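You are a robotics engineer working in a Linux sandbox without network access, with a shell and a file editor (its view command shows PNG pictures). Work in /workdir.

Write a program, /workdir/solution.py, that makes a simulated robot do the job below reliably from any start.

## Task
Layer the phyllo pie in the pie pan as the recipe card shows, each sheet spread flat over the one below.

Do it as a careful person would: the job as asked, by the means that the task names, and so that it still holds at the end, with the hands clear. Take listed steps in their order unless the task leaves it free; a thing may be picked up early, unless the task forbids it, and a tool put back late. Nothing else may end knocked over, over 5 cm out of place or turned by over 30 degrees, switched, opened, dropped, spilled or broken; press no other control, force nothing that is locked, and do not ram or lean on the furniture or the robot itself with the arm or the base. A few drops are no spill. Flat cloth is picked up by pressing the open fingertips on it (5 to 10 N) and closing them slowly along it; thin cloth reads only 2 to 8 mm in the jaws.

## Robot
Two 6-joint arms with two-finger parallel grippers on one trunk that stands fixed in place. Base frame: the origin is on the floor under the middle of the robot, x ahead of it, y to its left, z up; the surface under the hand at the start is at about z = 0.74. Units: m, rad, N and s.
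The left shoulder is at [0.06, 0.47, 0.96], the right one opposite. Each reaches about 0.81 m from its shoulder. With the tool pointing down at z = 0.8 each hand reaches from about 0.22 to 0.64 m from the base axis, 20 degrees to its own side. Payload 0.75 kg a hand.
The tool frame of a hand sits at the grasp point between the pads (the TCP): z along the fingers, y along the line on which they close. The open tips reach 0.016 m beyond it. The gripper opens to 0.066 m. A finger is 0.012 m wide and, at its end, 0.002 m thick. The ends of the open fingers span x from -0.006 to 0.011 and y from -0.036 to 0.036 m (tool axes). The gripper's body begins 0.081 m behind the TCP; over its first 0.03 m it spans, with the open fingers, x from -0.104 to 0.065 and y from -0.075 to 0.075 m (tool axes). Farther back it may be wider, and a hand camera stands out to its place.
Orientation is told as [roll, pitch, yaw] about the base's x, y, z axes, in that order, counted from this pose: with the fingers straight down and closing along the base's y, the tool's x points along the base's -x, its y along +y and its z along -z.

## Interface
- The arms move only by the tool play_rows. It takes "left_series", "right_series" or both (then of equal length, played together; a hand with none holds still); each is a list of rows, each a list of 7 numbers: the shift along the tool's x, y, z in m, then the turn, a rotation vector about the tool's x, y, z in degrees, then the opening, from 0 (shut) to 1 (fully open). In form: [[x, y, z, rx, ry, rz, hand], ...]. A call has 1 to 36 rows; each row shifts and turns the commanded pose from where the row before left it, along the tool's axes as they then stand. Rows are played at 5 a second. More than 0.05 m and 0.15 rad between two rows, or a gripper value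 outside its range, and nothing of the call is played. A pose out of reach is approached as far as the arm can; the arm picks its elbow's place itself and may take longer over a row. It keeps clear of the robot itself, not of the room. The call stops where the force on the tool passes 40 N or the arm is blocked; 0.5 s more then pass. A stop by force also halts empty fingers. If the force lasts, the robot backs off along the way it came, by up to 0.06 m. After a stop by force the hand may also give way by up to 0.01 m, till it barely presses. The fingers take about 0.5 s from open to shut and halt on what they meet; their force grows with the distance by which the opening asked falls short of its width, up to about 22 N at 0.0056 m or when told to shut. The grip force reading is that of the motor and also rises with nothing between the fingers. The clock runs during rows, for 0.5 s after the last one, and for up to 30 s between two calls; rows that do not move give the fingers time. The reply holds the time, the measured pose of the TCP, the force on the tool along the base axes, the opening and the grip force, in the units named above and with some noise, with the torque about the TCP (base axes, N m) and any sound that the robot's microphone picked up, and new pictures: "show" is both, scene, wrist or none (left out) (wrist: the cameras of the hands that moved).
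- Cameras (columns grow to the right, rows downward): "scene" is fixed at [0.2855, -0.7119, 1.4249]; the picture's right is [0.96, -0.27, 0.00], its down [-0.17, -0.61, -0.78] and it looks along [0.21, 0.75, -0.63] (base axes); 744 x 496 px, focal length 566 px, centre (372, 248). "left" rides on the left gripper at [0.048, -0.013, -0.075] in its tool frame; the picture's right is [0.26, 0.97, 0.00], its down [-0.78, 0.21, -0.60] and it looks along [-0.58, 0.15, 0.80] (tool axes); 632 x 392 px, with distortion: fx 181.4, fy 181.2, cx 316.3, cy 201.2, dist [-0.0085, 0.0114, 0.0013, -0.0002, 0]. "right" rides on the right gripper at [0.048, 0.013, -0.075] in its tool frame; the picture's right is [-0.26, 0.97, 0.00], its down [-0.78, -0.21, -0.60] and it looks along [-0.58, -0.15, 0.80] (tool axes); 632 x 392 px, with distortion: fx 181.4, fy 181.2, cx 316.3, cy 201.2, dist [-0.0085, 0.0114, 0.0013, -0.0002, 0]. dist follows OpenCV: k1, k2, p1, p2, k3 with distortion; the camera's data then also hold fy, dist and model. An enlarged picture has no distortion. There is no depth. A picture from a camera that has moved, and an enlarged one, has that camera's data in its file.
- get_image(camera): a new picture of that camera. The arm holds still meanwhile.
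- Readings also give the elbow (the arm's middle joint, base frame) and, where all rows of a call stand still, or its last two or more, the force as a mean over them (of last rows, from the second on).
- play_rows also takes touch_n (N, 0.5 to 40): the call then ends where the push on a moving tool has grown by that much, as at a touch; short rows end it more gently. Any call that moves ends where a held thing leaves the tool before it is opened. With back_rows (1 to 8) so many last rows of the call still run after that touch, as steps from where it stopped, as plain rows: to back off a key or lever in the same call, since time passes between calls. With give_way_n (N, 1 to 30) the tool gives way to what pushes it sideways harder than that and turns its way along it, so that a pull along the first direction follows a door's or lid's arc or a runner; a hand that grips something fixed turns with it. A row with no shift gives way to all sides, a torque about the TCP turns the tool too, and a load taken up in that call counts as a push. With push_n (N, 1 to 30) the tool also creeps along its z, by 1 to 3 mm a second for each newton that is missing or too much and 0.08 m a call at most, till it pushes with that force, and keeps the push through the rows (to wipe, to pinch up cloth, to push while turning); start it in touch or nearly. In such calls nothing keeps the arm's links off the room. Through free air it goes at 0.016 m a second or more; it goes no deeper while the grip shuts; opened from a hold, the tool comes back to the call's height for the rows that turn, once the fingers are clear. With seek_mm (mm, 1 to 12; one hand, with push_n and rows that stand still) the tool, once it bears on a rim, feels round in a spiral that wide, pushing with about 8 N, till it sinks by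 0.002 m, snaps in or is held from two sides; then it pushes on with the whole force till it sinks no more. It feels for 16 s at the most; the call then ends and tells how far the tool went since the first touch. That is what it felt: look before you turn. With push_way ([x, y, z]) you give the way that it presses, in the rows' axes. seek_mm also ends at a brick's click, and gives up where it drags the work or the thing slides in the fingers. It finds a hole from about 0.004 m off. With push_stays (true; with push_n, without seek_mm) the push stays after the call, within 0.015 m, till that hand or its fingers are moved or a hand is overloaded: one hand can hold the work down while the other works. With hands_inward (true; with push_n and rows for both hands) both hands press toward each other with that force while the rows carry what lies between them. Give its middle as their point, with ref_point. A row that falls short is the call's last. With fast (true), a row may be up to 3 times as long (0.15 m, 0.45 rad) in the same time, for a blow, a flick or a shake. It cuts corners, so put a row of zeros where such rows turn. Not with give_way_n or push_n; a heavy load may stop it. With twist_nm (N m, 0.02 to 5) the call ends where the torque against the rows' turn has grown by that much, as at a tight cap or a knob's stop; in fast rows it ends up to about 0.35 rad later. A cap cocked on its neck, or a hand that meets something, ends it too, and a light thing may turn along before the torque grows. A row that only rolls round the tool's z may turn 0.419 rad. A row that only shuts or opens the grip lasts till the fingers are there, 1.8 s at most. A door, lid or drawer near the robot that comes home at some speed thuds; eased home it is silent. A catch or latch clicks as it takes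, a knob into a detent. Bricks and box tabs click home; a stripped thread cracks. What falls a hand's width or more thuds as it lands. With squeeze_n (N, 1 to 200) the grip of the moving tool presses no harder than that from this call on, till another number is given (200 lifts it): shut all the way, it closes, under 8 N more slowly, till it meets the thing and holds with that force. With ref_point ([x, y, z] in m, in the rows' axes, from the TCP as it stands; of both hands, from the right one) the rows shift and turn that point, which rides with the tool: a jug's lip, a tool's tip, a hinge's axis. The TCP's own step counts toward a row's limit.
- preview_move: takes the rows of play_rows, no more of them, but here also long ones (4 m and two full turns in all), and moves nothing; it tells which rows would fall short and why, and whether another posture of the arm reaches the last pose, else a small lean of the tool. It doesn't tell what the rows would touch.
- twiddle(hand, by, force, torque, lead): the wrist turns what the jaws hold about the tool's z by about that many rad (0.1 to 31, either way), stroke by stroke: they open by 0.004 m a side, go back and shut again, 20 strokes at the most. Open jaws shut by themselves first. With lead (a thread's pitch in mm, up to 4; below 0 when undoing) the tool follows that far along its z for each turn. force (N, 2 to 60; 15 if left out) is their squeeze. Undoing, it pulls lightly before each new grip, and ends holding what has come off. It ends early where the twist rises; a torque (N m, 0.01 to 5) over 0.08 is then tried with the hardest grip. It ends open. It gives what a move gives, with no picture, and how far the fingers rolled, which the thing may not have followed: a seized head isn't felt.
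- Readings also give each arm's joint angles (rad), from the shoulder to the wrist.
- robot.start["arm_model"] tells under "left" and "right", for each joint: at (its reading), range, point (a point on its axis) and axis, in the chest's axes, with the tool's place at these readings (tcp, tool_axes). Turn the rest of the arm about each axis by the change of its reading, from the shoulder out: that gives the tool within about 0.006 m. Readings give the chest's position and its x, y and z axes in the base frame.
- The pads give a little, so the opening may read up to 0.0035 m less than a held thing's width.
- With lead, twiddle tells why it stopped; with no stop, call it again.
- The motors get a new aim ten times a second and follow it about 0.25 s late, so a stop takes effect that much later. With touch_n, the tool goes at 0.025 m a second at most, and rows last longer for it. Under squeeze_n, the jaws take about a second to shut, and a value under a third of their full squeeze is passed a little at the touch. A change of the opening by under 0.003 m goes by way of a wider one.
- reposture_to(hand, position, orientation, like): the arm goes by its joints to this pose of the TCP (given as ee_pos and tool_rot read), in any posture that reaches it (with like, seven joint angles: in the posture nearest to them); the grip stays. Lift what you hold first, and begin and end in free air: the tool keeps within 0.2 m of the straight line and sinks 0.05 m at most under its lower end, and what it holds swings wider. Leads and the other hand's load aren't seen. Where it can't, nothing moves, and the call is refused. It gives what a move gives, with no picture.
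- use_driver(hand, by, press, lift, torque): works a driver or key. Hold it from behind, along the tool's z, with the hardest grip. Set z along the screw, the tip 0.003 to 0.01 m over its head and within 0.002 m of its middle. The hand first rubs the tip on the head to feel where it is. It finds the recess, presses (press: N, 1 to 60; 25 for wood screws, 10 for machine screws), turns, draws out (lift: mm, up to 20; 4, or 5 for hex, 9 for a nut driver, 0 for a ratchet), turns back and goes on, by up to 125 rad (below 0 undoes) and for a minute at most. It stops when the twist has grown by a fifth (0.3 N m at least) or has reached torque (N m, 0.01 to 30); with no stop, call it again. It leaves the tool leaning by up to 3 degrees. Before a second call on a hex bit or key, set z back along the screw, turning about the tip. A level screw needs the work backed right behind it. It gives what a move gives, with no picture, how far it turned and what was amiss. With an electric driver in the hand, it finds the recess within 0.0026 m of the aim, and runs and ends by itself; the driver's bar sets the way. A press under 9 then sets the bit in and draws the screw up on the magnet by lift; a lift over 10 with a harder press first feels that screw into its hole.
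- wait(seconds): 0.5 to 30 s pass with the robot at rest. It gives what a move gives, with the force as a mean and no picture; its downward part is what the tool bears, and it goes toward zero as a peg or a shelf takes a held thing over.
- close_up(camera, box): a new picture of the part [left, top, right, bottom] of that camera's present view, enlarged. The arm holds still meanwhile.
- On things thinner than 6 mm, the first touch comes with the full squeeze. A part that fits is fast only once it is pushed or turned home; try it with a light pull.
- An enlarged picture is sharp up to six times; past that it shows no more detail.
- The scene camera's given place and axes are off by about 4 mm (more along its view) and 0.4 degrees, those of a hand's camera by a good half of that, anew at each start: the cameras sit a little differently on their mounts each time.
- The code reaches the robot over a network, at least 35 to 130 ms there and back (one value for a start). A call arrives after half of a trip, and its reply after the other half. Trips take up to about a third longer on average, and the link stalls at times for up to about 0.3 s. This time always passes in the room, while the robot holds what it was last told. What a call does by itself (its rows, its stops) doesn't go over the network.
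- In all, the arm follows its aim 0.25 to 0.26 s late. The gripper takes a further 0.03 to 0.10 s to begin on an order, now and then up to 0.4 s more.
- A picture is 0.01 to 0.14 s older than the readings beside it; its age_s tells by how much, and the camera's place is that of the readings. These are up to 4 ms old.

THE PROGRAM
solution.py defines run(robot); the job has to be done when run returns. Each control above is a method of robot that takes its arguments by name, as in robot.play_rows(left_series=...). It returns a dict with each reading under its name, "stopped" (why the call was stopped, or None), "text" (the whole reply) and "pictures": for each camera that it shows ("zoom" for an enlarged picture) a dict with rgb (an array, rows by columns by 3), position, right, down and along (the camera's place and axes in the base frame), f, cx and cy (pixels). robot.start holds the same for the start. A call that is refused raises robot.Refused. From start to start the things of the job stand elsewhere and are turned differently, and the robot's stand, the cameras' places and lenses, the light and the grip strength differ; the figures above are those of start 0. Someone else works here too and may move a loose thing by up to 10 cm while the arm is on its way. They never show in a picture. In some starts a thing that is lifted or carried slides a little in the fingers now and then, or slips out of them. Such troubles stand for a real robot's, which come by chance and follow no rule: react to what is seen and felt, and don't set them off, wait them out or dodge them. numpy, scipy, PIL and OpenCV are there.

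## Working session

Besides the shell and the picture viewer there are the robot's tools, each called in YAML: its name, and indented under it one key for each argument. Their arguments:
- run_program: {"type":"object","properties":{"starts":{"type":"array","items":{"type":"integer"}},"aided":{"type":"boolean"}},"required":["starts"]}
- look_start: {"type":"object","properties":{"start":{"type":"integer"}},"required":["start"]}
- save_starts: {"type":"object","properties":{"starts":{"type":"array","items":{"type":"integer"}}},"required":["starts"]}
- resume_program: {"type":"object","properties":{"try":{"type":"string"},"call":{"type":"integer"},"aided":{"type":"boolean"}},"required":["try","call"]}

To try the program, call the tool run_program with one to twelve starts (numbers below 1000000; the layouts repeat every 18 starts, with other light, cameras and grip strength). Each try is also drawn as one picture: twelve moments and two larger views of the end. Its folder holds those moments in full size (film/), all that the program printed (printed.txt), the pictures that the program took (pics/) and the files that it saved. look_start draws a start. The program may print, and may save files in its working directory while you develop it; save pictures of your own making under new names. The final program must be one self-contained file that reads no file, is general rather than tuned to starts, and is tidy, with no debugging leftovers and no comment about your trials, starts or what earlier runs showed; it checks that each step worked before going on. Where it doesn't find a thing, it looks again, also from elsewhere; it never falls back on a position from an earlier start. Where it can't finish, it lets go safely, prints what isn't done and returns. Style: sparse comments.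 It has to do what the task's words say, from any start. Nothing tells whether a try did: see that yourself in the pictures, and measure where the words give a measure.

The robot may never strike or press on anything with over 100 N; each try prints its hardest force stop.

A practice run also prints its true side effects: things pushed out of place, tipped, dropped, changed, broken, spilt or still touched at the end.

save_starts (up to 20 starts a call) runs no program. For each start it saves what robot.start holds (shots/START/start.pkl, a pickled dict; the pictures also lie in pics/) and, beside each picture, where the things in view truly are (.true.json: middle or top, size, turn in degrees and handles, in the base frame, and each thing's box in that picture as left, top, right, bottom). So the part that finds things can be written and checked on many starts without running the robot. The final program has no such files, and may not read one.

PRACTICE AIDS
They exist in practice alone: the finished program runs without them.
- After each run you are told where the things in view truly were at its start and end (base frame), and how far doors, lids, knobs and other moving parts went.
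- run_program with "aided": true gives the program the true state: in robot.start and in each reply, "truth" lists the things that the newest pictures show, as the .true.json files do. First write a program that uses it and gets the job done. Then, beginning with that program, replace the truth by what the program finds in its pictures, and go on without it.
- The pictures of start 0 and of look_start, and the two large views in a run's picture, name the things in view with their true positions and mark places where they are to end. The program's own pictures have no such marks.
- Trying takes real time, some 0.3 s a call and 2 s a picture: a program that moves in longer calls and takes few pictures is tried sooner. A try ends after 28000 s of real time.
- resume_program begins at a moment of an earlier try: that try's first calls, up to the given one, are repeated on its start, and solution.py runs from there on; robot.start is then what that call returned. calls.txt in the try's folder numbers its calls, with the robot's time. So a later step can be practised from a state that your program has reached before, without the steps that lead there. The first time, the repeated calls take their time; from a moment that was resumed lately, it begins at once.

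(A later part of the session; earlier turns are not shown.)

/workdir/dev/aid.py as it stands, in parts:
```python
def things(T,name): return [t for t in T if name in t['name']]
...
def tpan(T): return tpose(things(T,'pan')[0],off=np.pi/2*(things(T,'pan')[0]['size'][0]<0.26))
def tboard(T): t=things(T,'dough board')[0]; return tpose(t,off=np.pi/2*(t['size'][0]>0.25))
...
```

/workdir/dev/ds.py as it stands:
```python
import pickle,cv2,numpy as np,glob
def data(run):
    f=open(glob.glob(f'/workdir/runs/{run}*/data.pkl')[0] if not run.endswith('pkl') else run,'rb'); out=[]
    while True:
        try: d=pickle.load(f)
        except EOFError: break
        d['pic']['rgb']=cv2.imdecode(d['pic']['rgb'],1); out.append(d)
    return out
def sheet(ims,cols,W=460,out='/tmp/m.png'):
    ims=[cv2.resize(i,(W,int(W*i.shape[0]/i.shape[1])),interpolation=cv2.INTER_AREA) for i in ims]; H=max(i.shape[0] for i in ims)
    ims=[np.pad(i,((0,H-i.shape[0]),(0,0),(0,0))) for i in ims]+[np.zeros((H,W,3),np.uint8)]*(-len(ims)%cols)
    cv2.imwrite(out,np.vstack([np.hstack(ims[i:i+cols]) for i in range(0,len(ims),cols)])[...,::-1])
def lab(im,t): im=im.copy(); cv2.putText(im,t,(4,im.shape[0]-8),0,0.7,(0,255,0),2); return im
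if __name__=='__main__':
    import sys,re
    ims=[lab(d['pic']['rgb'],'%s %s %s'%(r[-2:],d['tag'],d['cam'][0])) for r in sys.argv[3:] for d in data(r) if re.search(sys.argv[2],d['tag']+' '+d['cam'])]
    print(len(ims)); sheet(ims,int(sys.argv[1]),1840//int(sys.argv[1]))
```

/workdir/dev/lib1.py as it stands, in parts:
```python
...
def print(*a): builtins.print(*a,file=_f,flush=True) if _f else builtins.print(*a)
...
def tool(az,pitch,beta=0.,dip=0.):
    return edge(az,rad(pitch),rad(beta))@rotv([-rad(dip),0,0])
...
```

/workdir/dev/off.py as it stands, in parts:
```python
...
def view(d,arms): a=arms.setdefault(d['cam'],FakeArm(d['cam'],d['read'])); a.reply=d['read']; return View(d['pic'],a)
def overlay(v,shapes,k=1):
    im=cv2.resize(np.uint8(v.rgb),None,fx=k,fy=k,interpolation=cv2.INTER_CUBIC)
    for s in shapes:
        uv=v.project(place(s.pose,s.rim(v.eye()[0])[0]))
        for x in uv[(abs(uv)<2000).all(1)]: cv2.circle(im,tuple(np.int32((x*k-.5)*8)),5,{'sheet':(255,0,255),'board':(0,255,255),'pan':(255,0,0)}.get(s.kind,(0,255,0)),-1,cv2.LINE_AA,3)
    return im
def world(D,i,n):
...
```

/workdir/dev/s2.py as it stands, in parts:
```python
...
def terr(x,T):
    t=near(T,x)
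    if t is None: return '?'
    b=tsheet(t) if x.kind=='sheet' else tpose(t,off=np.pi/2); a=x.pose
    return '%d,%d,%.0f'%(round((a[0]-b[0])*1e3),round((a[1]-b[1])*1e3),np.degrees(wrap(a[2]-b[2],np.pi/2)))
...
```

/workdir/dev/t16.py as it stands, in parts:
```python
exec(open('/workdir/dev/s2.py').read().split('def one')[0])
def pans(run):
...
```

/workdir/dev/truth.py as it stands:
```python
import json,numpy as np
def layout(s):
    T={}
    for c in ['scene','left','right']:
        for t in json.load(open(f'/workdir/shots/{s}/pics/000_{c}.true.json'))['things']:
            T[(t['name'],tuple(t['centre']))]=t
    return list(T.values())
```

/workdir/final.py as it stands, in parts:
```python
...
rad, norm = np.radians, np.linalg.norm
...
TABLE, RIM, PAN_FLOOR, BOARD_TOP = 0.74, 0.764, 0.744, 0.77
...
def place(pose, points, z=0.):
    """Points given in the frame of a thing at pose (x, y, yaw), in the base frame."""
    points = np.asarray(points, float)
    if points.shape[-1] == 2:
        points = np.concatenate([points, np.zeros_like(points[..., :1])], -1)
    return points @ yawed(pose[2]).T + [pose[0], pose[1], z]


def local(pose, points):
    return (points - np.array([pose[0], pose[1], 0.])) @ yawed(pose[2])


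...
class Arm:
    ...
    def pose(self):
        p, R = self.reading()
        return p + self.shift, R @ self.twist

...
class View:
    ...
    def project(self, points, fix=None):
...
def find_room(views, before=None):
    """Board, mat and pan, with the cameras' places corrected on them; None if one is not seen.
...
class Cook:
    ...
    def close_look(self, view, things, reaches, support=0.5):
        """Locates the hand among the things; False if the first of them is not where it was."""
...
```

```bash
cd /workdir; grep -E "look" runs/030_start52/rows.txt | cut -c1-110 | head -40; cat dev/s2.py
```

```text
   look p OK sup 0.48 err -12,-5,-2 pan -12,-5,-2 tw [-2.  -1.7  3.9] sh [-1  2 -2]
   look s OK sup 0.94 err 15,5,-1 pan -9,4,-1 tw [4.  1.2 4.9] sh [-4 -8  3]
   look s OK sup 0.91 err 12,5,-2 pan -10,2,-1 tw [3.8 2.4 5.5] sh [-3 -9  0]
   look b OK sup 0.80 err 4,-9,4 pan 5,2,-2 tw [ 1.8 -1.2 -1.5] sh [3 0 3]
   look b OK sup 0.60 err -3,0,4 pan 1,3,-1 tw [ 0.2 -1.3  0.3] sh [ 1 -2  3]
   look b OK sup 0.87 err -3,2,2 pan 14,-3,-2 tw [0.2 0.4 0.3] sh [0 0 1]
   look b OK sup 0.87 err 1,0,5 pan 14,-1,-2 tw [ 0.2 -0.2 -0.6] sh [ 0 -4  3]
   look p OK sup 0.80 err 8,0,-1 pan 8,0,-1 tw [-3.8  0.1  3.4] sh [ 1  0 -2]
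   look s OK sup 0.90 err 10,4,-1 pan 11,3,-1 tw [4.4 3.2 4.5] sh [-11  -7   1]
   look s OK sup 0.85 err 8,6,-2 pan 11,3,-1 tw [4.2 4.1 5.3] sh [-9 -8 -3]
   look p OK sup 0.77 err 9,3,-1 pan 9,3,-1 tw [-3.9 -0.3  3.1] sh [ 0  0 -2]
   look s OK sup 0.76 err 11,6,-1 pan 11,5,-0 tw [4.4 2.9 3.9] sh [-10  -7   1]
   look s OK sup 0.80 err 8,8,-2 pan 11,5,-0 tw [3.7 3.7 4.9] sh [-7 -8 -3]
   look f OK sup 0.79 err 3,5,-2 pan 9,6,0 tw [-1.9 -4.4  3.7] sh [ 2 -4  4]
   look f OK sup 0.75 err 4,8,-2 pan 9,6,-0 tw [-2.4 -4.4  4.3] sh [4 0 1]
   look f OK sup 0.85 err 8,3,1 pan 9,1,-0 tw [-4.1  0.2  3.1] sh [2 4 0]
   look f OK sup 0.85 err 10,3,0 pan 9,1,-0 tw [-3.7  1.2  3.4] sh [ 3  4 -1]
   look p OK sup 0.47 err 9,0,-1 pan 9,0,-1 tw [-6.1 -0.2  2. ] sh [ 0 -1 -1]
   look p OK sup 0.44 err 9,-1,-1 pan 9,-1,-1 tw [-5.2  0.4  1.8] sh [ 1  1 -2]
   look p OK sup 0.40 err 11,-1,-0 pan 11,-1,-0 tw [-1.2  1.9  1.3] sh [0 0 0]
   look p OK sup 0.40 err 12,-1,0 pan 12,-1,0 tw [-1.2  1.6  1.2] sh [0 0 0]
   look p OK sup 0.62 err 10,1,-1 pan 10,1,-1 tw [-3.3 -0.1  3.1] sh [ 1  0 -1]
   look s OK sup 0.94 err 14,5,-1 pan 14,4,-0 tw [4.  3.7 4.3] sh [-11  -8   3]
   look s OK sup 0.67 err 12,4,-2 pan 13,3,-0 tw [5.2 5.5 5.5] sh [-9 -6  0]
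exec(open('/workdir/dev/off.py').read())
import multiprocessing as mp,glob
exec(open('/workdir/src/d_main.py').read())
def near(T,x):
    c=[t for t in things(T,{'mat':'filling board','board':'dough board'}.get(x.kind,x.kind)) if 'centre' in t]
    return min(c,key=lambda t:norm(np.array(t['centre'][:2])-x.pose[:2])) if c else None
def terr(x,T):
    t=near(T,x)
    if t is None: return '?'
    b=tsheet(t) if x.kind=='sheet' else tpose(t,off=np.pi/2); a=x.pose
    return '%d,%d,%.0f'%(round((a[0]-b[0])*1e3),round((a[1]-b[1])*1e3),np.degrees(wrap(a[2]-b[2],np.pi/2)))
def one(run):
    D=data(run); n=int(run.split('start')[1]); arms={}; c=Cook.__new__(Cook); room=None; out=[]; i=0; cur=None; sup=[]; moved=[]; errs=[]
    while i<len(D):
        d=D[i]
        if 'survey' in d['tag']:
            T=world(D,i,n)
            for a in arms.values(): a.shift,a.twist=np.zeros(3),np.eye(3)
            c.views=[view(D[i],arms),view(D[i+1],arms)]; i+=2; r=find_room(c.views,room); first=True
            if r is None: out.append('%s NO ROOM'%d['tag']); continue
            c.board,c.mat,c.pan=room=r; sup.append(c.pan.support); errs.append(norm(c.mat.pose[:2]-things(T,'filling board')[0]['centre'][:2])*1e3); e=norm(c.pan.pose[:2]-tpan(T)[:2])
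            if e>0.022: out.append('%s pan %s sup %.2f'%(d['tag'],terr(c.pan,T),c.pan.support))
            F={k:c.loose_fillings(k) for k in FILLINGS}
            for k in FILLINGS:
                tr=[t for t in things(D[i-2]['truth'],k) if 'centre' in t and not within(tpan(T),PAN,np.array(t['centre']))]
                miss=[t for t in tr if not any(norm(f.pose[:2]-t['centre'][:2])<0.04 for f in F[k])]; ghost=[f for f in F[k] if not any(norm(f.pose[:2]-t['centre'][:2])<0.04 for t in things(T,k) if 'centre' in t)]
                if miss and 'm' in MODE: out.append('%s miss %s %s'%(d['tag'],k,[t['centre'][:2] for t in miss]))
                if ghost: out.append('%s GHOST %s %s'%(d['tag'],k,[(f.pose[:2]*1e3,round(float(f.support),2)) for f in ghost]))
            continue
        i+=1
        if 'close' not in d['tag'] or room is None: continue
        v=view(d,arms); p,R=v.arm.reading(); T=d['truth']+[t for t in T if t['name'] not in {x['name'] for x in d['truth']}]
        if v.arm.width<0.01:
            ok=c.close_look(v,[c.pan],(20,10,5,4),0.25); c.views.append(v); moved.append('p%.2f%s'%(v.supports[0],'' if ok else '!')); v.arm.shift,v.arm.twist=np.zeros(3),np.eye(3)
        elif abs(R[2,1])<0.4 and p[1]>c.pan.pose[1]+0.08:
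            items=sum(F.values(),[])
            if not items: continue
            item=min(items,key=lambda f:norm(f.pose[:2]-p[:2]))
            if norm(item.pose[:2]-p[:2])>0.05: continue
            ok=c.spot(v,item,[f for f in items if f is not item],(15,8,4) if first else (10,5,4)); first=False
            t=near(T,item); rel=(item.pose[:2]-t['centre'][:2])*1e3
            moved.append('%s%.2f%s'%(item.kind[0],v.supports[0],'' if ok else '!')+('(%s t%d)'%(terr(item,T),t['tilt']) if v.supports[0]<0.7 or norm(rel)>12 else ''))
    return '== %s pan sup %.2f..%.2f materr %s\n  '%(run,min(sup),max(sup),np.round(errs).astype(int))+' '.join(moved)+''.join('\n    '+x for x in out)
MODE=sys.argv[1]
if __name__=='__main__':
    runs=[r.split('/')[-1] for a in sys.argv[2:] for r in sorted(glob.glob('/workdir/runs/'+a+'*'))]
    with mp.Pool(2) as p:
        for x in p.imap(one,runs): print(x,flush=True)
```

```bash
cd /workdir; cat > dev/t21.py <<'E'
exec(open('/workdir/dev/s2.py').read().split("def one")[0])
run=sys.argv[1]; D=[d for d in data(run)]; arms={}; c=Cook.__new__(Cook)
i=[k for k,d in enumerate(D) if 'survey' in d['tag']][0]; T=world(D,i,int(run.split('start')[1]))
c.views=[view(D[i],arms),view(D[i+1],arms)]; c.board,c.mat,c.pan=find_room(c.views)
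def rep(t): print(t,[ (s.kind,terr(s,T),round(float(s.support),2)) for s in (c.board,c.mat,c.pan)],[ (np.degrees(v.tool.T@v.fix[:3]),v.fix[3:]*1e3,v.supports.round(2).tolist()) for v in c.views])
rep('survey')
def crop(v,k=3):
    im=overlay(v,[c.board,c.mat,c.pan],k); u=v.project(place(c.pan.pose,(0,0),RIM)[None])[0]*k; h=130*k//2*2; w=200*k//2*2
    x=int(np.clip(u[0]-w/2,0,im.shape[1]-w)); y=int(np.clip(u[1]-h/2,0,im.shape[0]-h)); return im[y:y+h,x:x+w]
ims=[crop(v,4) for v in c.views]
v=view(D[i+2],arms); print(c.close_look(v,[c.pan],(20,10,5,4),0.25)); c.views.append(v); rep('close'); ims+=[overlay(v,[c.board,c.mat,c.pan],2),np.uint8(v.rgb)]
mont(ims,2,900)
E
python dev/t21.py 030_start52
```

```text
survey [('board', '4,-7,-3', 0.57), ('mat', '36,-8,-3', 0.53), ('pan', '-29,-6,-3', 0.79)] [(array([ 0.9, -4.4, -0.1]), array([0.2, 0.3, 2.5]), [0.4, 0.19, 0.96]), (array([-0.7, -0.1, -0.3]), array([-0.2, -0.4, -0.4]), [0.7, 0.85, 0.48])]
True
close [('board', '4,-7,-2', 0.59), ('mat', '32,-7,-2', 0.6), ('pan', '-12,-5,-2', 0.73)] [(array([ 0.4, -5.5, -0.6]), array([ 1.1, -1.7,  2. ]), [0.95, 0.47, 0.34]), (array([-0.8, -0. , -0.6]), array([-0.4, -1. , -0.3]), [0.52, 0.7, 0.83]), (array([-1.9, -1.8,  4. ]), array([-0.8,  2.6, -2.4]), [0.5, 0.49, 0.0])]
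```

View /tmp/m.png

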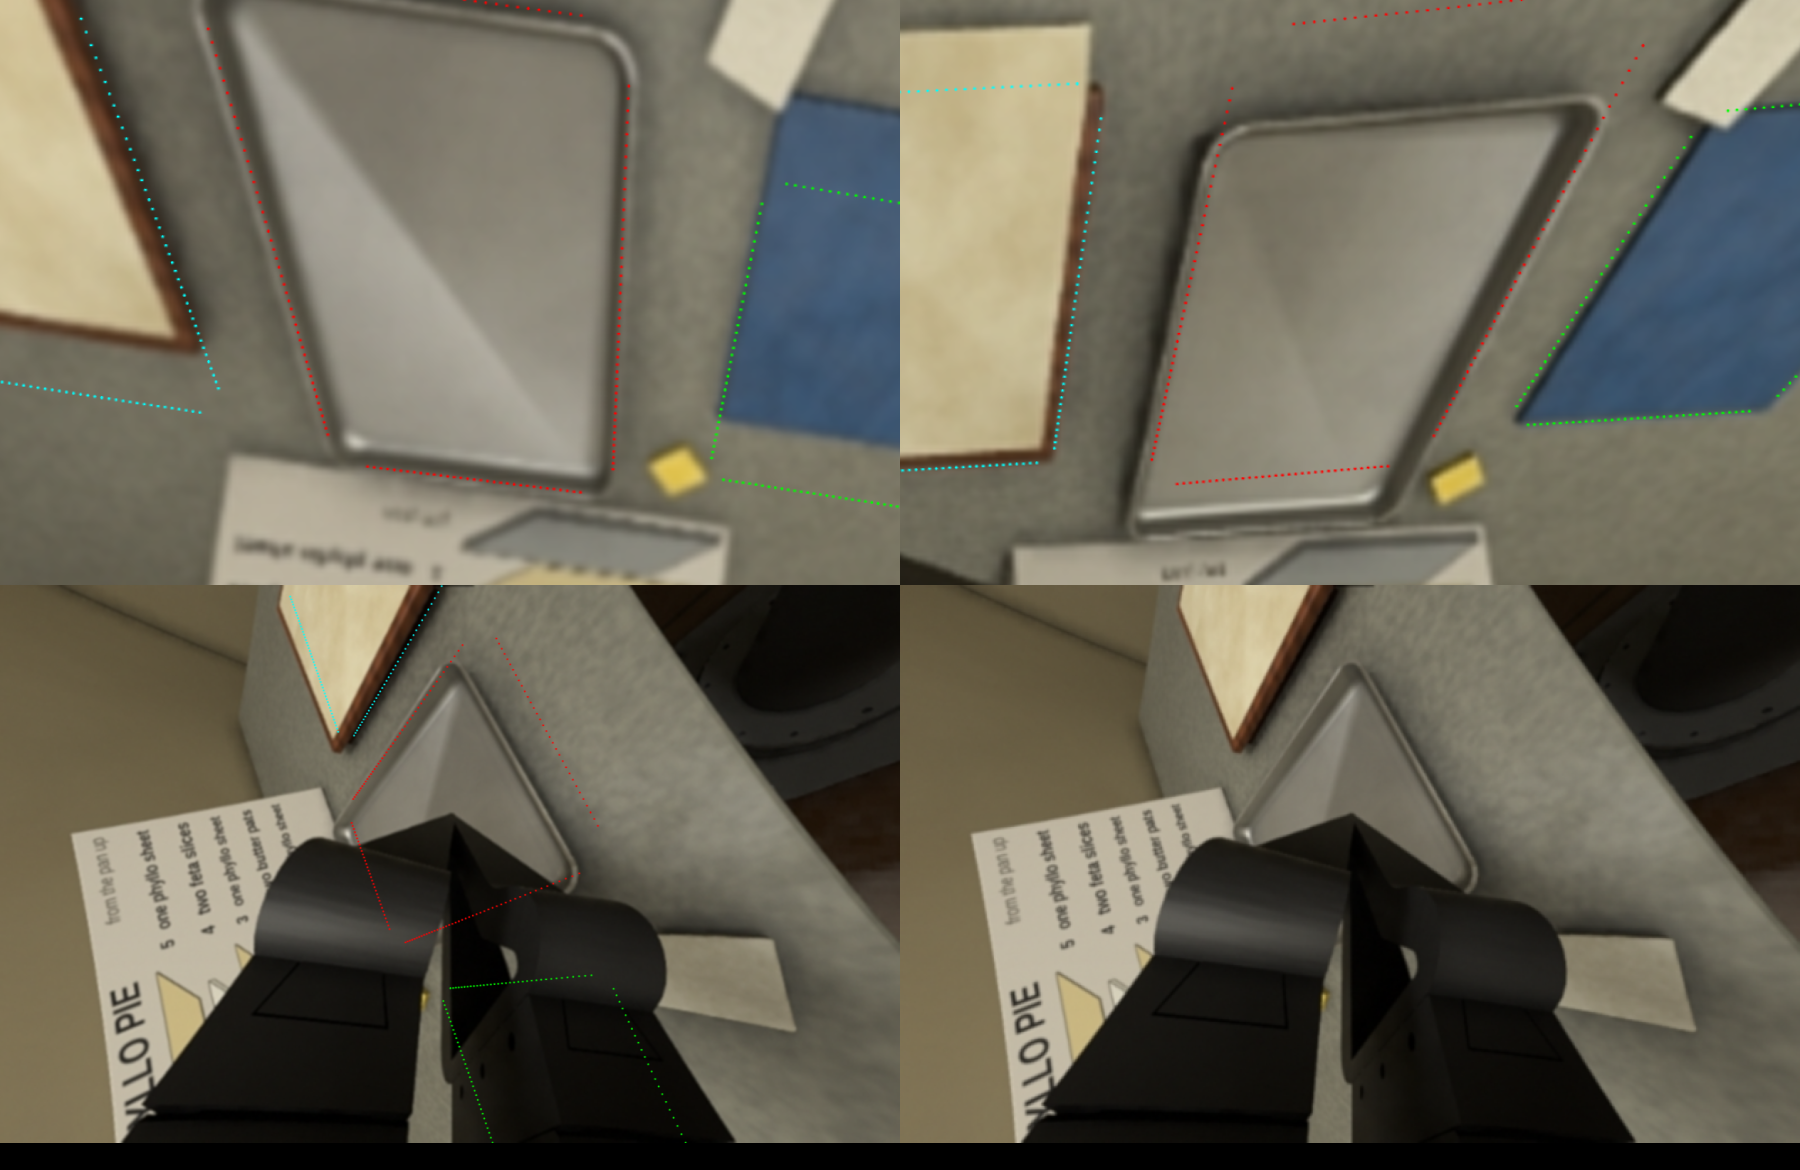

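```bash
cd /workdir; cat > dev/s3.py <<'E'
exec(open('/workdir/dev/s2.py').read().split("def one")[0])
def one(run):
    D=data(run); n=int(run.split('start')[1]); arms={}; room=None; out=[]; i=0
    while i<len(D):
        d=D[i]
        if 'survey' not in d['tag']: i+=1; continue
        T=world(D,i,n); views=[view(D[i],arms),view(D[i+1],arms)]; i+=2; t=time.time(); r=find_room(views,room)
        if views[0].supports is None: out.append((run,d['tag'],None,np.zeros((2,3)),0,0)); continue
        S=np.array([np.r_[v.supports,0][:3] for v in views]); rel=None
        if r:
            room=r; b,m,p=r; rel=np.r_[(local(b.pose,place(p.pose,(0,0)))-local(tboard(T),place(tpan(T),(0,0))))[:2]*1e3,np.degrees(p.pose[2]-b.pose[2]-tpan(T)[2]+tboard(T)[2]),(p.pose-tpan(T))[:2]*1e3]
        out.append((run,d['tag'],rel,S,time.time()-t,np.degrees(norm(views[0].fix[:3]-views[1].fix[:3]))))
    return out
if __name__=='__main__':
    import pickle
    runs=[r.split('/')[-1] for a in sys.argv[1:] for r in sorted(glob.glob('/workdir/runs/'+a+'*'))]
    with mp.Pool(2) as p: R=sum(p.map(one,runs),[])
    pickle.dump(R,open('/tmp/s3.pkl','wb'))
    good=[r for r in R if r[2] is not None]; S=np.array([r[3].ravel() for r in good]); np.set_printoptions(precision=2)
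    print(len(R),len(good),'time',np.mean([r[4] for r in R]).round(1)); print('L board,mat,pan R board,mat,pan'); print(np.percentile(S,[0,1,5,25,50],0))
    print('rel err pct',np.percentile(abs(np.array([r[2] for r in good])),[50,90,99,100],0), 'rel twist',np.percentile([r[5] for r in good],[50,90,100]))
    for r in R:
        if r[2] is None or r[3][:,:2].min()<0.55 or norm(r[2][:2])>8: print(r[0],r[1],r[2] if r[2] is None else r[2].round(),r[3].ravel())
E
export OMP_NUM_THREADS=1 OPENBLAS_NUM_THREADS=1; time python dev/s3.py 024 025 030
```

```text
455 449 time 0.5
L board,mat,pan R board,mat,pan
[[0.   0.   0.31 0.47 0.   0.44]
 [0.   0.2  0.62 0.53 0.   0.48]
 [0.4  0.65 0.71 0.62 0.43 0.55]
 [0.7  0.77 0.86 0.69 0.66 0.75]
 [0.73 0.83 0.91 0.72 0.77 0.9 ]]
rel err pct [[ 2.48  2.59  0.36  5.22  2.57]
 [ 5.79  5.24  0.89 12.91 11.19]
 [43.17 15.83  1.14 53.69 15.11]
 [51.23 17.14  1.5  54.08 16.28]] rel twist [3.69 5.32 8.33]
024_start39 28survey [ 2.  3.  0. 16.  0.] [0.1  0.79 0.88 0.74 0.47 0.87]
024_start43 12survey [-1.  2. -0. -1. -2.] [0.   0.86 0.81 0.77 0.   0.81]
024_start43 22survey [-1.  2.  0. -2. -2.] [0.   0.9  0.74 0.77 0.   0.72]
024_start43 22survey [-6.  5.  1. -3. -8.] [0.88 0.53 0.93 0.65 0.84 0.75]
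024_start44 12survey [-1.  3. -0.  6.  2.] [0.43 0.74 0.89 0.67 0.   0.88]
024_start44 12survey [-3.  2.  1.  6.  1.] [0.7  0.78 0.94 0.47 0.66 0.8 ]
024_start45 20survey [14. 10. -1. 15. 16.] [0.   0.76 0.81 0.96 0.   0.87]
024_start45 20survey [34. 14.  0. 50. 12.] [0.84 0.8  0.82 0.59 0.6  0.9 ]
024_start45 26survey [34. 12. -0. 49. 13.] [0.75 0.74 0.71 0.73 0.64 0.9 ]
024_start45 26survey [37. 15.  0. 47. 13.] [0.   0.68 0.87 0.9  0.   0.8 ]
024_start45 26survey [34. 13.  0. 50. 10.] [0.88 0.73 0.84 0.69 0.57 0.89]
024_start45 27survey [35. 13. -0. 51. 12.] [0.72 0.73 0.67 0.74 0.7  0.9 ]
024_start45 27survey [37. 15.  0. 49. 12.] [0.   0.7  0.8  0.92 0.   0.8 ]
024_start45 27survey [34. 14.  0. 51. 10.] [0.81 0.85 0.78 0.66 0.56 0.88]
024_start45 27survey [34. 13.  0. 51. 12.] [0.78 0.76 0.91 0.84 0.74 0.9 ]
024_start45 31survey [35. 13. -0. 51. 13.] [0.75 0.82 0.73 0.75 0.88 0.89]
024_start45 31survey [37. 15.  0. 49. 12.] [0.   0.79 0.89 0.91 0.   0.82]
024_start45 31survey [35. 14.  0. 52. 11.] [0.87 0.83 0.86 0.69 0.89 0.89]
024_start45 31survey [35. 13. -0. 52. 12.] [0.77 0.84 0.89 0.8  0.81 0.88]
024_start45 35survey [35. 12. -0. 52. 13.] [0.75 0.86 0.79 0.69 0.72 0.86]
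024_start45 35survey [37. 17. -1. 53. 13.] [0.4  0.82 0.77 0.92 0.   0.8 ]
024_start45 35survey [36. 14.  0. 53. 11.] [0.81 0.89 0.78 0.7  0.87 0.9 ]
024_start45 38survey [35. 13. -0. 53. 12.] [0.72 0.83 0.8  0.72 0.76 0.9 ]
024_start45 38survey [36. 16. -1. 53. 12.] [0.43 0.78 0.83 0.93 0.   0.82]
024_start45 38survey [36. 13.  0. 53. 10.] [0.84 0.91 0.86 0.69 0.89 0.9 ]
024_start45 41survey [36. 12. -0. 53. 12.] [0.73 0.83 0.7  0.72 0.8  0.89]
024_start45 41survey [37. 17. -1. 54. 12.] [0.4  0.83 0.75 0.92 0.   0.8 ]
024_start45 41survey [37. 14.  0. 54. 10.] [0.85 0.89 0.81 0.68 0.9  0.89]
024_start45 44survey [36. 13. -0. 54. 12.] [0.7  0.9  0.73 0.72 0.86 0.88]
024_start45 44survey [36. 17. -1. 54. 12.] [0.43 0.79 0.81 0.94 0.   0.82]
024_start45 44survey [36. 14.  0. 54. 10.] [0.82 0.84 0.81 0.68 0.87 0.89]
024_start45 47survey [36. 13. -0. 54. 12.] [0.72 0.88 0.71 0.75 0.83 0.87]
024_start45 47survey [37. 17. -1. 54. 12.] [0.4  0.8  0.79 0.89 0.   0.76]
024_start45 47survey [36. 14.  0. 54. 10.] [0.86 0.92 0.8  0.69 0.89 0.88]
024_start47 07survey [0. 1. 0. 5. 3.] [0.   0.76 0.77 0.67 0.   0.8 ]
024_start47 07survey [ 0.  1. -0.  6.  3.] [0.88 0.82 0.91 0.54 0.28 0.82]
024_start47 12survey [1. 1. 0. 6. 3.] [0.36 0.76 0.85 0.69 0.   0.83]
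024_start47 12survey [-0.  1.  0.  7.  3.] [0.9  0.8  0.91 0.53 0.53 0.85]
024_start47 16survey [-0.  1.  0.  7.  3.] [0.   0.83 0.83 0.71 0.   0.81]
024_start47 16survey [-2.  2.  0.  7.  3.] [0.89 0.88 0.89 0.49 0.62 0.86]
024_start47 19survey [-1.  0. -0.  7.  3.] [0.   0.86 0.81 0.72 0.   0.77]
024_start47 19survey [-1.  2.  0.  8.  3.] [0.92 0.85 0.91 0.54 0.54 0.86]
024_start47 22survey [-0.  1.  0.  7.  3.] [0.   0.88 0.83 0.71 0.   0.81]
024_start47 22survey [-1.  2.  0.  8.  2.] [0.91 0.88 0.9  0.51 0.66 0.74]
024_start47 25survey [-0.  1.  0.  7.  3.] [0.   0.87 0.83 0.72 0.   0.78]
024_start47 25survey [-1.  2.  0.  9.  2.] [0.89 0.87 0.91 0.54 0.67 0.84]
024_start47 28survey [-0.  1.  0.  8.  3.] [0.   0.85 0.83 0.73 0.   0.81]
024_start48 01survey [-3. -3.  1. -3.  1.] [0.7  0.71 0.95 0.7  0.54 0.92]
024_start48 07survey [-4. -1.  1. -2.  1.] [0.69 0.72 0.95 0.69 0.48 0.93]
024_start48 16survey [-3. -1.  1.  0.  1.] [0.71 0.74 0.93 0.7  0.53 0.92]
024_start49 12survey [-4.  1.  0. -0.  0.] [0.71 0.86 0.89 0.63 0.5  0.93]
025_start36 12survey [ 1.  4. -0.  3. -0.] [0.   0.81 0.89 0.95 0.   0.87]
025_start39 31survey [ 7. 10. -0. 35.  5.] [0.   0.81 0.31 0.76 0.39 0.91]
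025_start39 35survey [18. -1.  1. 29.  2.] [0.73 0.9  0.44 0.73 0.88 0.44]
025_start39 41survey [11.  0.  1. 24.  0.] [0.9  0.85 0.7  0.93 0.9  0.69]
025_start44 12survey [-3.  4. -0.  5.  2.] [0.31 0.67 0.89 0.69 0.   0.9 ]
025_start44 12survey [-3.  2.  1.  7.  0.] [0.74 0.73 0.9  0.48 0.72 0.93]
025_start48 01survey [-3. -3.  1. -3.  1.] [0.7  0.71 0.95 0.7  0.54 0.92]
025_start48 07survey [-4. -1.  1. -3.  1.] [0.75 0.72 0.92 0.68 0.54 0.9 ]
025_start48 22survey [-5. -0.  1. -2.  1.] [0.79 0.75 0.95 0.71 0.54 0.7 ]
025_start48 23survey [-5. -0.  1. -1.  1.] [0.78 0.77 0.93 0.72 0.53 0.77]
030_start48 23survey [-5. -1.  1. -1.  0.] [0.75 0.77 0.85 0.73 0.54 0.92]
030_start49 08survey [-4.  1.  0.  0. -0.] [0.7  0.82 0.93 0.65 0.5  0.9 ]
030_start51 01survey [ 2.  2. -1. -2. 11.] [0.69 0.63 0.93 0.69 0.5  0.91]
030_start51 12survey [-0.  3. -0. -3. 10.] [0.69 0.66 0.95 0.71 0.54 0.92]
030_start52 01survey [-48.   2.  -0. -29.  -6.] [0.4  0.19 0.96 0.7  0.85 0.48]
030_start52 07survey [-48.   3.  -0. -29.  -5.] [0.89 0.85 0.62 0.72 0.88 0.48]
030_start52 08survey [-46.   3.  -0. -29.  -5.] [0.43 0.21 0.94 0.74 0.92 0.48]
030_start52 12survey [-51.   2.   1. -28.  -5.] [0.28 0.   0.62 0.74 0.86 0.48]
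030_start52 16survey [-51.   3.   1. -28.  -4.] [0.37 0.   0.85 0.72 0.8  0.45]
030_start52 16survey [-36.   3.  -1. -28.  -2.] [0.69 0.84 0.5  0.72 0.86 0.5 ]
030_start52 20survey [-40.   1.  -0. -28.  -5.] [0.3  0.17 0.69 0.7  0.57 0.5 ]
030_start52 20survey [-38.   2.  -1. -27.  -5.] [0.7  0.86 0.54 0.68 0.69 0.56]
030_start52 26survey None [0.31 0.   0.53 0.74 0.85 0.89]
030_start52 32survey None [0.42 0.16 0.59 0.76 0.83 0.94]
030_start52 32survey None [0.3  0.   0.43 0.78 0.84 0.92]
030_start52 33survey [ 1.  3. -0.  9. -1.] [0.44 0.21 0.63 0.78 0.91 0.93]
030_start52 37survey [ 1.  3.  0. 10. -1.] [0.42 0.21 0.63 0.78 0.93 0.94]
030_start52 37survey None [0.32 0.   0.5  0.75 0.9  0.93]
030_start52 41survey [-1.  3.  0. 11. -3.] [0.48 0.2  0.7  0.76 0.94 0.94]
030_start52 41survey None [0.35 0.19 0.58 0.77 0.79 0.9 ]
030_start52 42survey [ 1.  3. -0. 11. -2.] [0.49 0.2  0.7  0.76 0.91 0.93]
030_start52 47survey None [0.35 0.17 0.57 0.73 0.91 0.81]
030_start52 61survey [-0.  3.  0.  9. -0.] [0.48 0.2  0.67 0.74 0.94 0.92]
real	2m17.211s
user	4m18.344s
sys	0m1.435s
```

```bash
cd /workdir; python - <<'E'
exec(open('/workdir/dev/off.py').read())
ims=[]
for run,tags in (('024_start45',('16survey','20survey','26survey','35survey')),('025_start39',('24survey','28survey','31survey','35survey'))):
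    D=data(run); last=None
    for d in D:
        p=things(d['truth'],'pan')
        if p and (last is None or norm(np.array(p[0]['centre'])-last)>0.003): last=np.array(p[0]['centre']); print(run,d['tag'],d['n'],last*1e3,p[0]['yaw'])
    print([d['tag'] for d in D if 'survey' in d['tag'] and d['cam']=='left'], [bool(things(d['truth'],'pan')) for d in D if 'survey' in d['tag'] and d['cam']=='left'])
    for t in tags:
        c=[d for d in D if d['tag']==t and d['cam']=='left']
        if c: ims.append(lab(c[0]['pic']['rgb'][:220,130:530],run[-2:]+' '+t))
mont(ims,4,460)
E
cat runs/024_start45/log.txt | cut -c1-140
```

```text
024_start45 start 0 [492.  47. 752.] -89.0
['01survey', '07survey', '08survey', '12survey', '16survey', '20survey', '20survey', '20survey', '26survey', '26survey', '26survey', '27survey', '27survey', '27survey', '27survey', '31survey', '31survey', '31survey', '31survey', '35survey', '35survey', '35survey', '38survey', '38survey', '38survey', '41survey', '41survey', '41survey', '44survey', '44survey', '44survey', '47survey', '47survey', '47survey'] [True, True, True, True, True, True, True, True, True, True, True, True, True, True, True, True, True, True, True, True, True, True, True, True, True, True, True, True, True, True, True, True, True, True]
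025_start39 start 0 [516. -31. 752.] -88.0
['01survey', '07survey', '08survey', '12survey', '16survey', '20survey', '26survey', '27survey', '31survey', '31survey', '35survey', '41survey'] [True, True, True, True, True, True, True, True, True, True, True, True]
room pan 11,15,1 board ? mat ?
sheet l-1 c 13 s-20,51 g-10,40 e0,40 w 1.1
   widths 1.1 1.1 1.1 1.1 1.1 1.1 1.1
  => LAID open 1.00 short -4 mid -10,3 yaw -2 z [16  0  0  4] t 49
   look b BAD sup 0.02 err -65,-67,-6 pan 6,9,1 tw [1.7 0.  1. ] sh [0 2 0]
butter 11 MISSED w 66.1
  => PUT [-66 241   9] tilt 0 out 0.02
butter 0 c-3 pitch 90 w 32.9
  => PUT [-41   0   5] tilt 0 out 0.61
butter 0 c-2 pitch 70 w 32.8
  OUTLOOK 2
  => PUT [50  1  5] tilt 0 out 0.63
sheet l-1 c 36 s-30,51 g-10,45 e10,35 w 1.5
   widths 1.5 1.5 1.5 1.5 1.5 1.5 1.5 1.5
  OUTLOOK 2
  => LAID open 0.99 short -23 mid 23,-3 yaw -8 z [23 22  0 10] t 205
  OUTLOOK 3
feta 0 c-3 pitch 80 w 39.1
  OUTLOOK 3
  => PUT [-7  3  7] tilt 2 out 0.14
feta 11 c-2 pitch 59 w 40.1
  OUTLOOK 2
  => PUT [91  0  6] tilt 0 out 0.12
   look p BAD sup 0.48 err 54,6,1 pan 54,6,1 tw [-0.  -2.1  1.2] sh [1 2 0]
sheet MISSED
  OUTLOOK 2
   look p BAD sup 0.47 err 51,6,1 pan 51,6,1 tw [-0.1 -2.1  1.2] sh [1 2 0]
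sheet MISSED
  OUTLOOK 2
   look p BAD sup 0.49 err 54,6,1 pan 54,6,1 tw [ 0.1 -2.2  1.1] sh [1 2 0]
sheet MISSED
  OUTLOOK 2
   look p BAD sup 0.48 err 54,6,1 pan 54,6,1 tw [ 0.  -2.2  1.2] sh [1 2 0]
sheet MISSED
  OUTLOOK 2
   look p BAD sup 0.48 err 54,6,1 pan 54,6,1 tw [ 0.1 -2.2  1.1] sh [1 2 0]
sheet MISSED
Stopped: cannot get hold of the sheet. Not done: sheet.
end t 436
```

View /tmp/m.png

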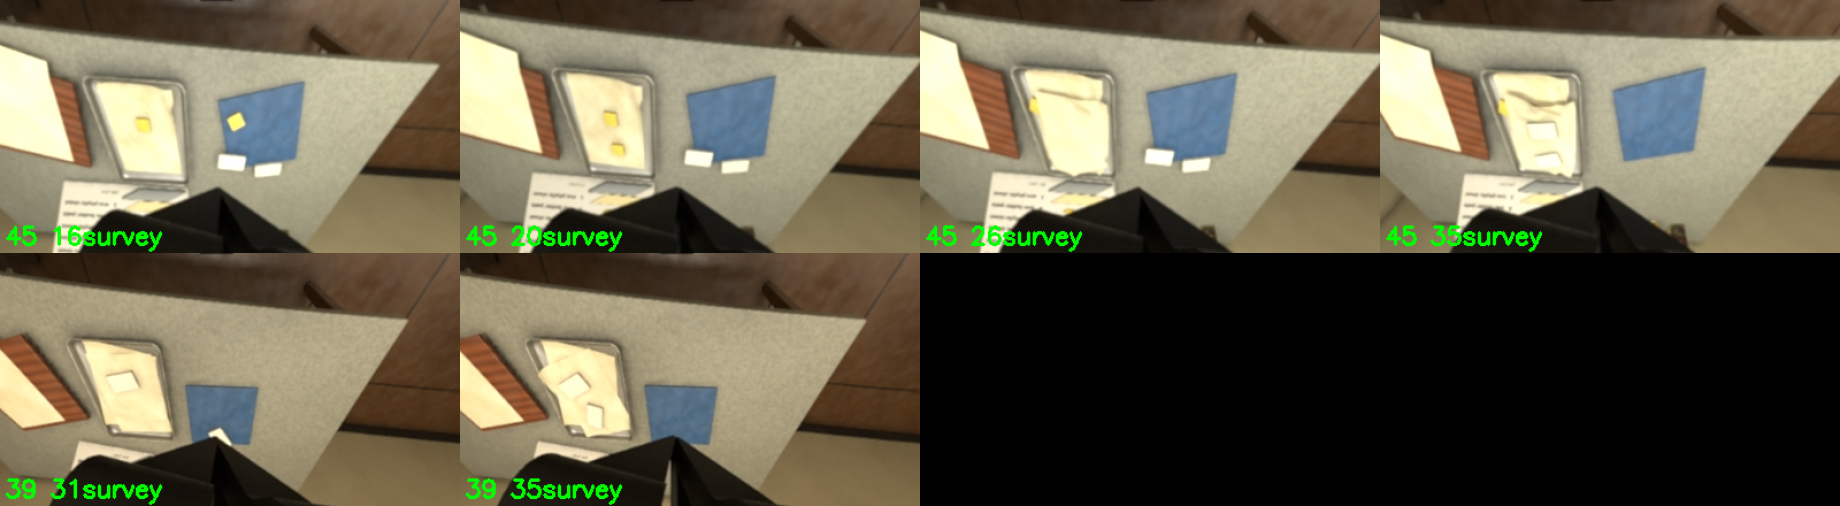

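```bash
cd /workdir; python - <<'E'
exec(open('/workdir/dev/off.py').read())
ims=[]
for run in ('030_start49','030_start51','030_start41','030_start46'):
    D=data(run); seen=set()
    for d in D:
        if 'drag' in d['tag'] and d['tag'] not in seen:
            seen.add(d['tag']); x=60 if d['cam']=='left' else 160
            ims.append(lab(d['pic']['rgb'][:200,x:x+330],run[-2:]+' '+d['tag']+d['cam'][0]))
mont(ims,3,600)
E
```

```text
(no output)
```

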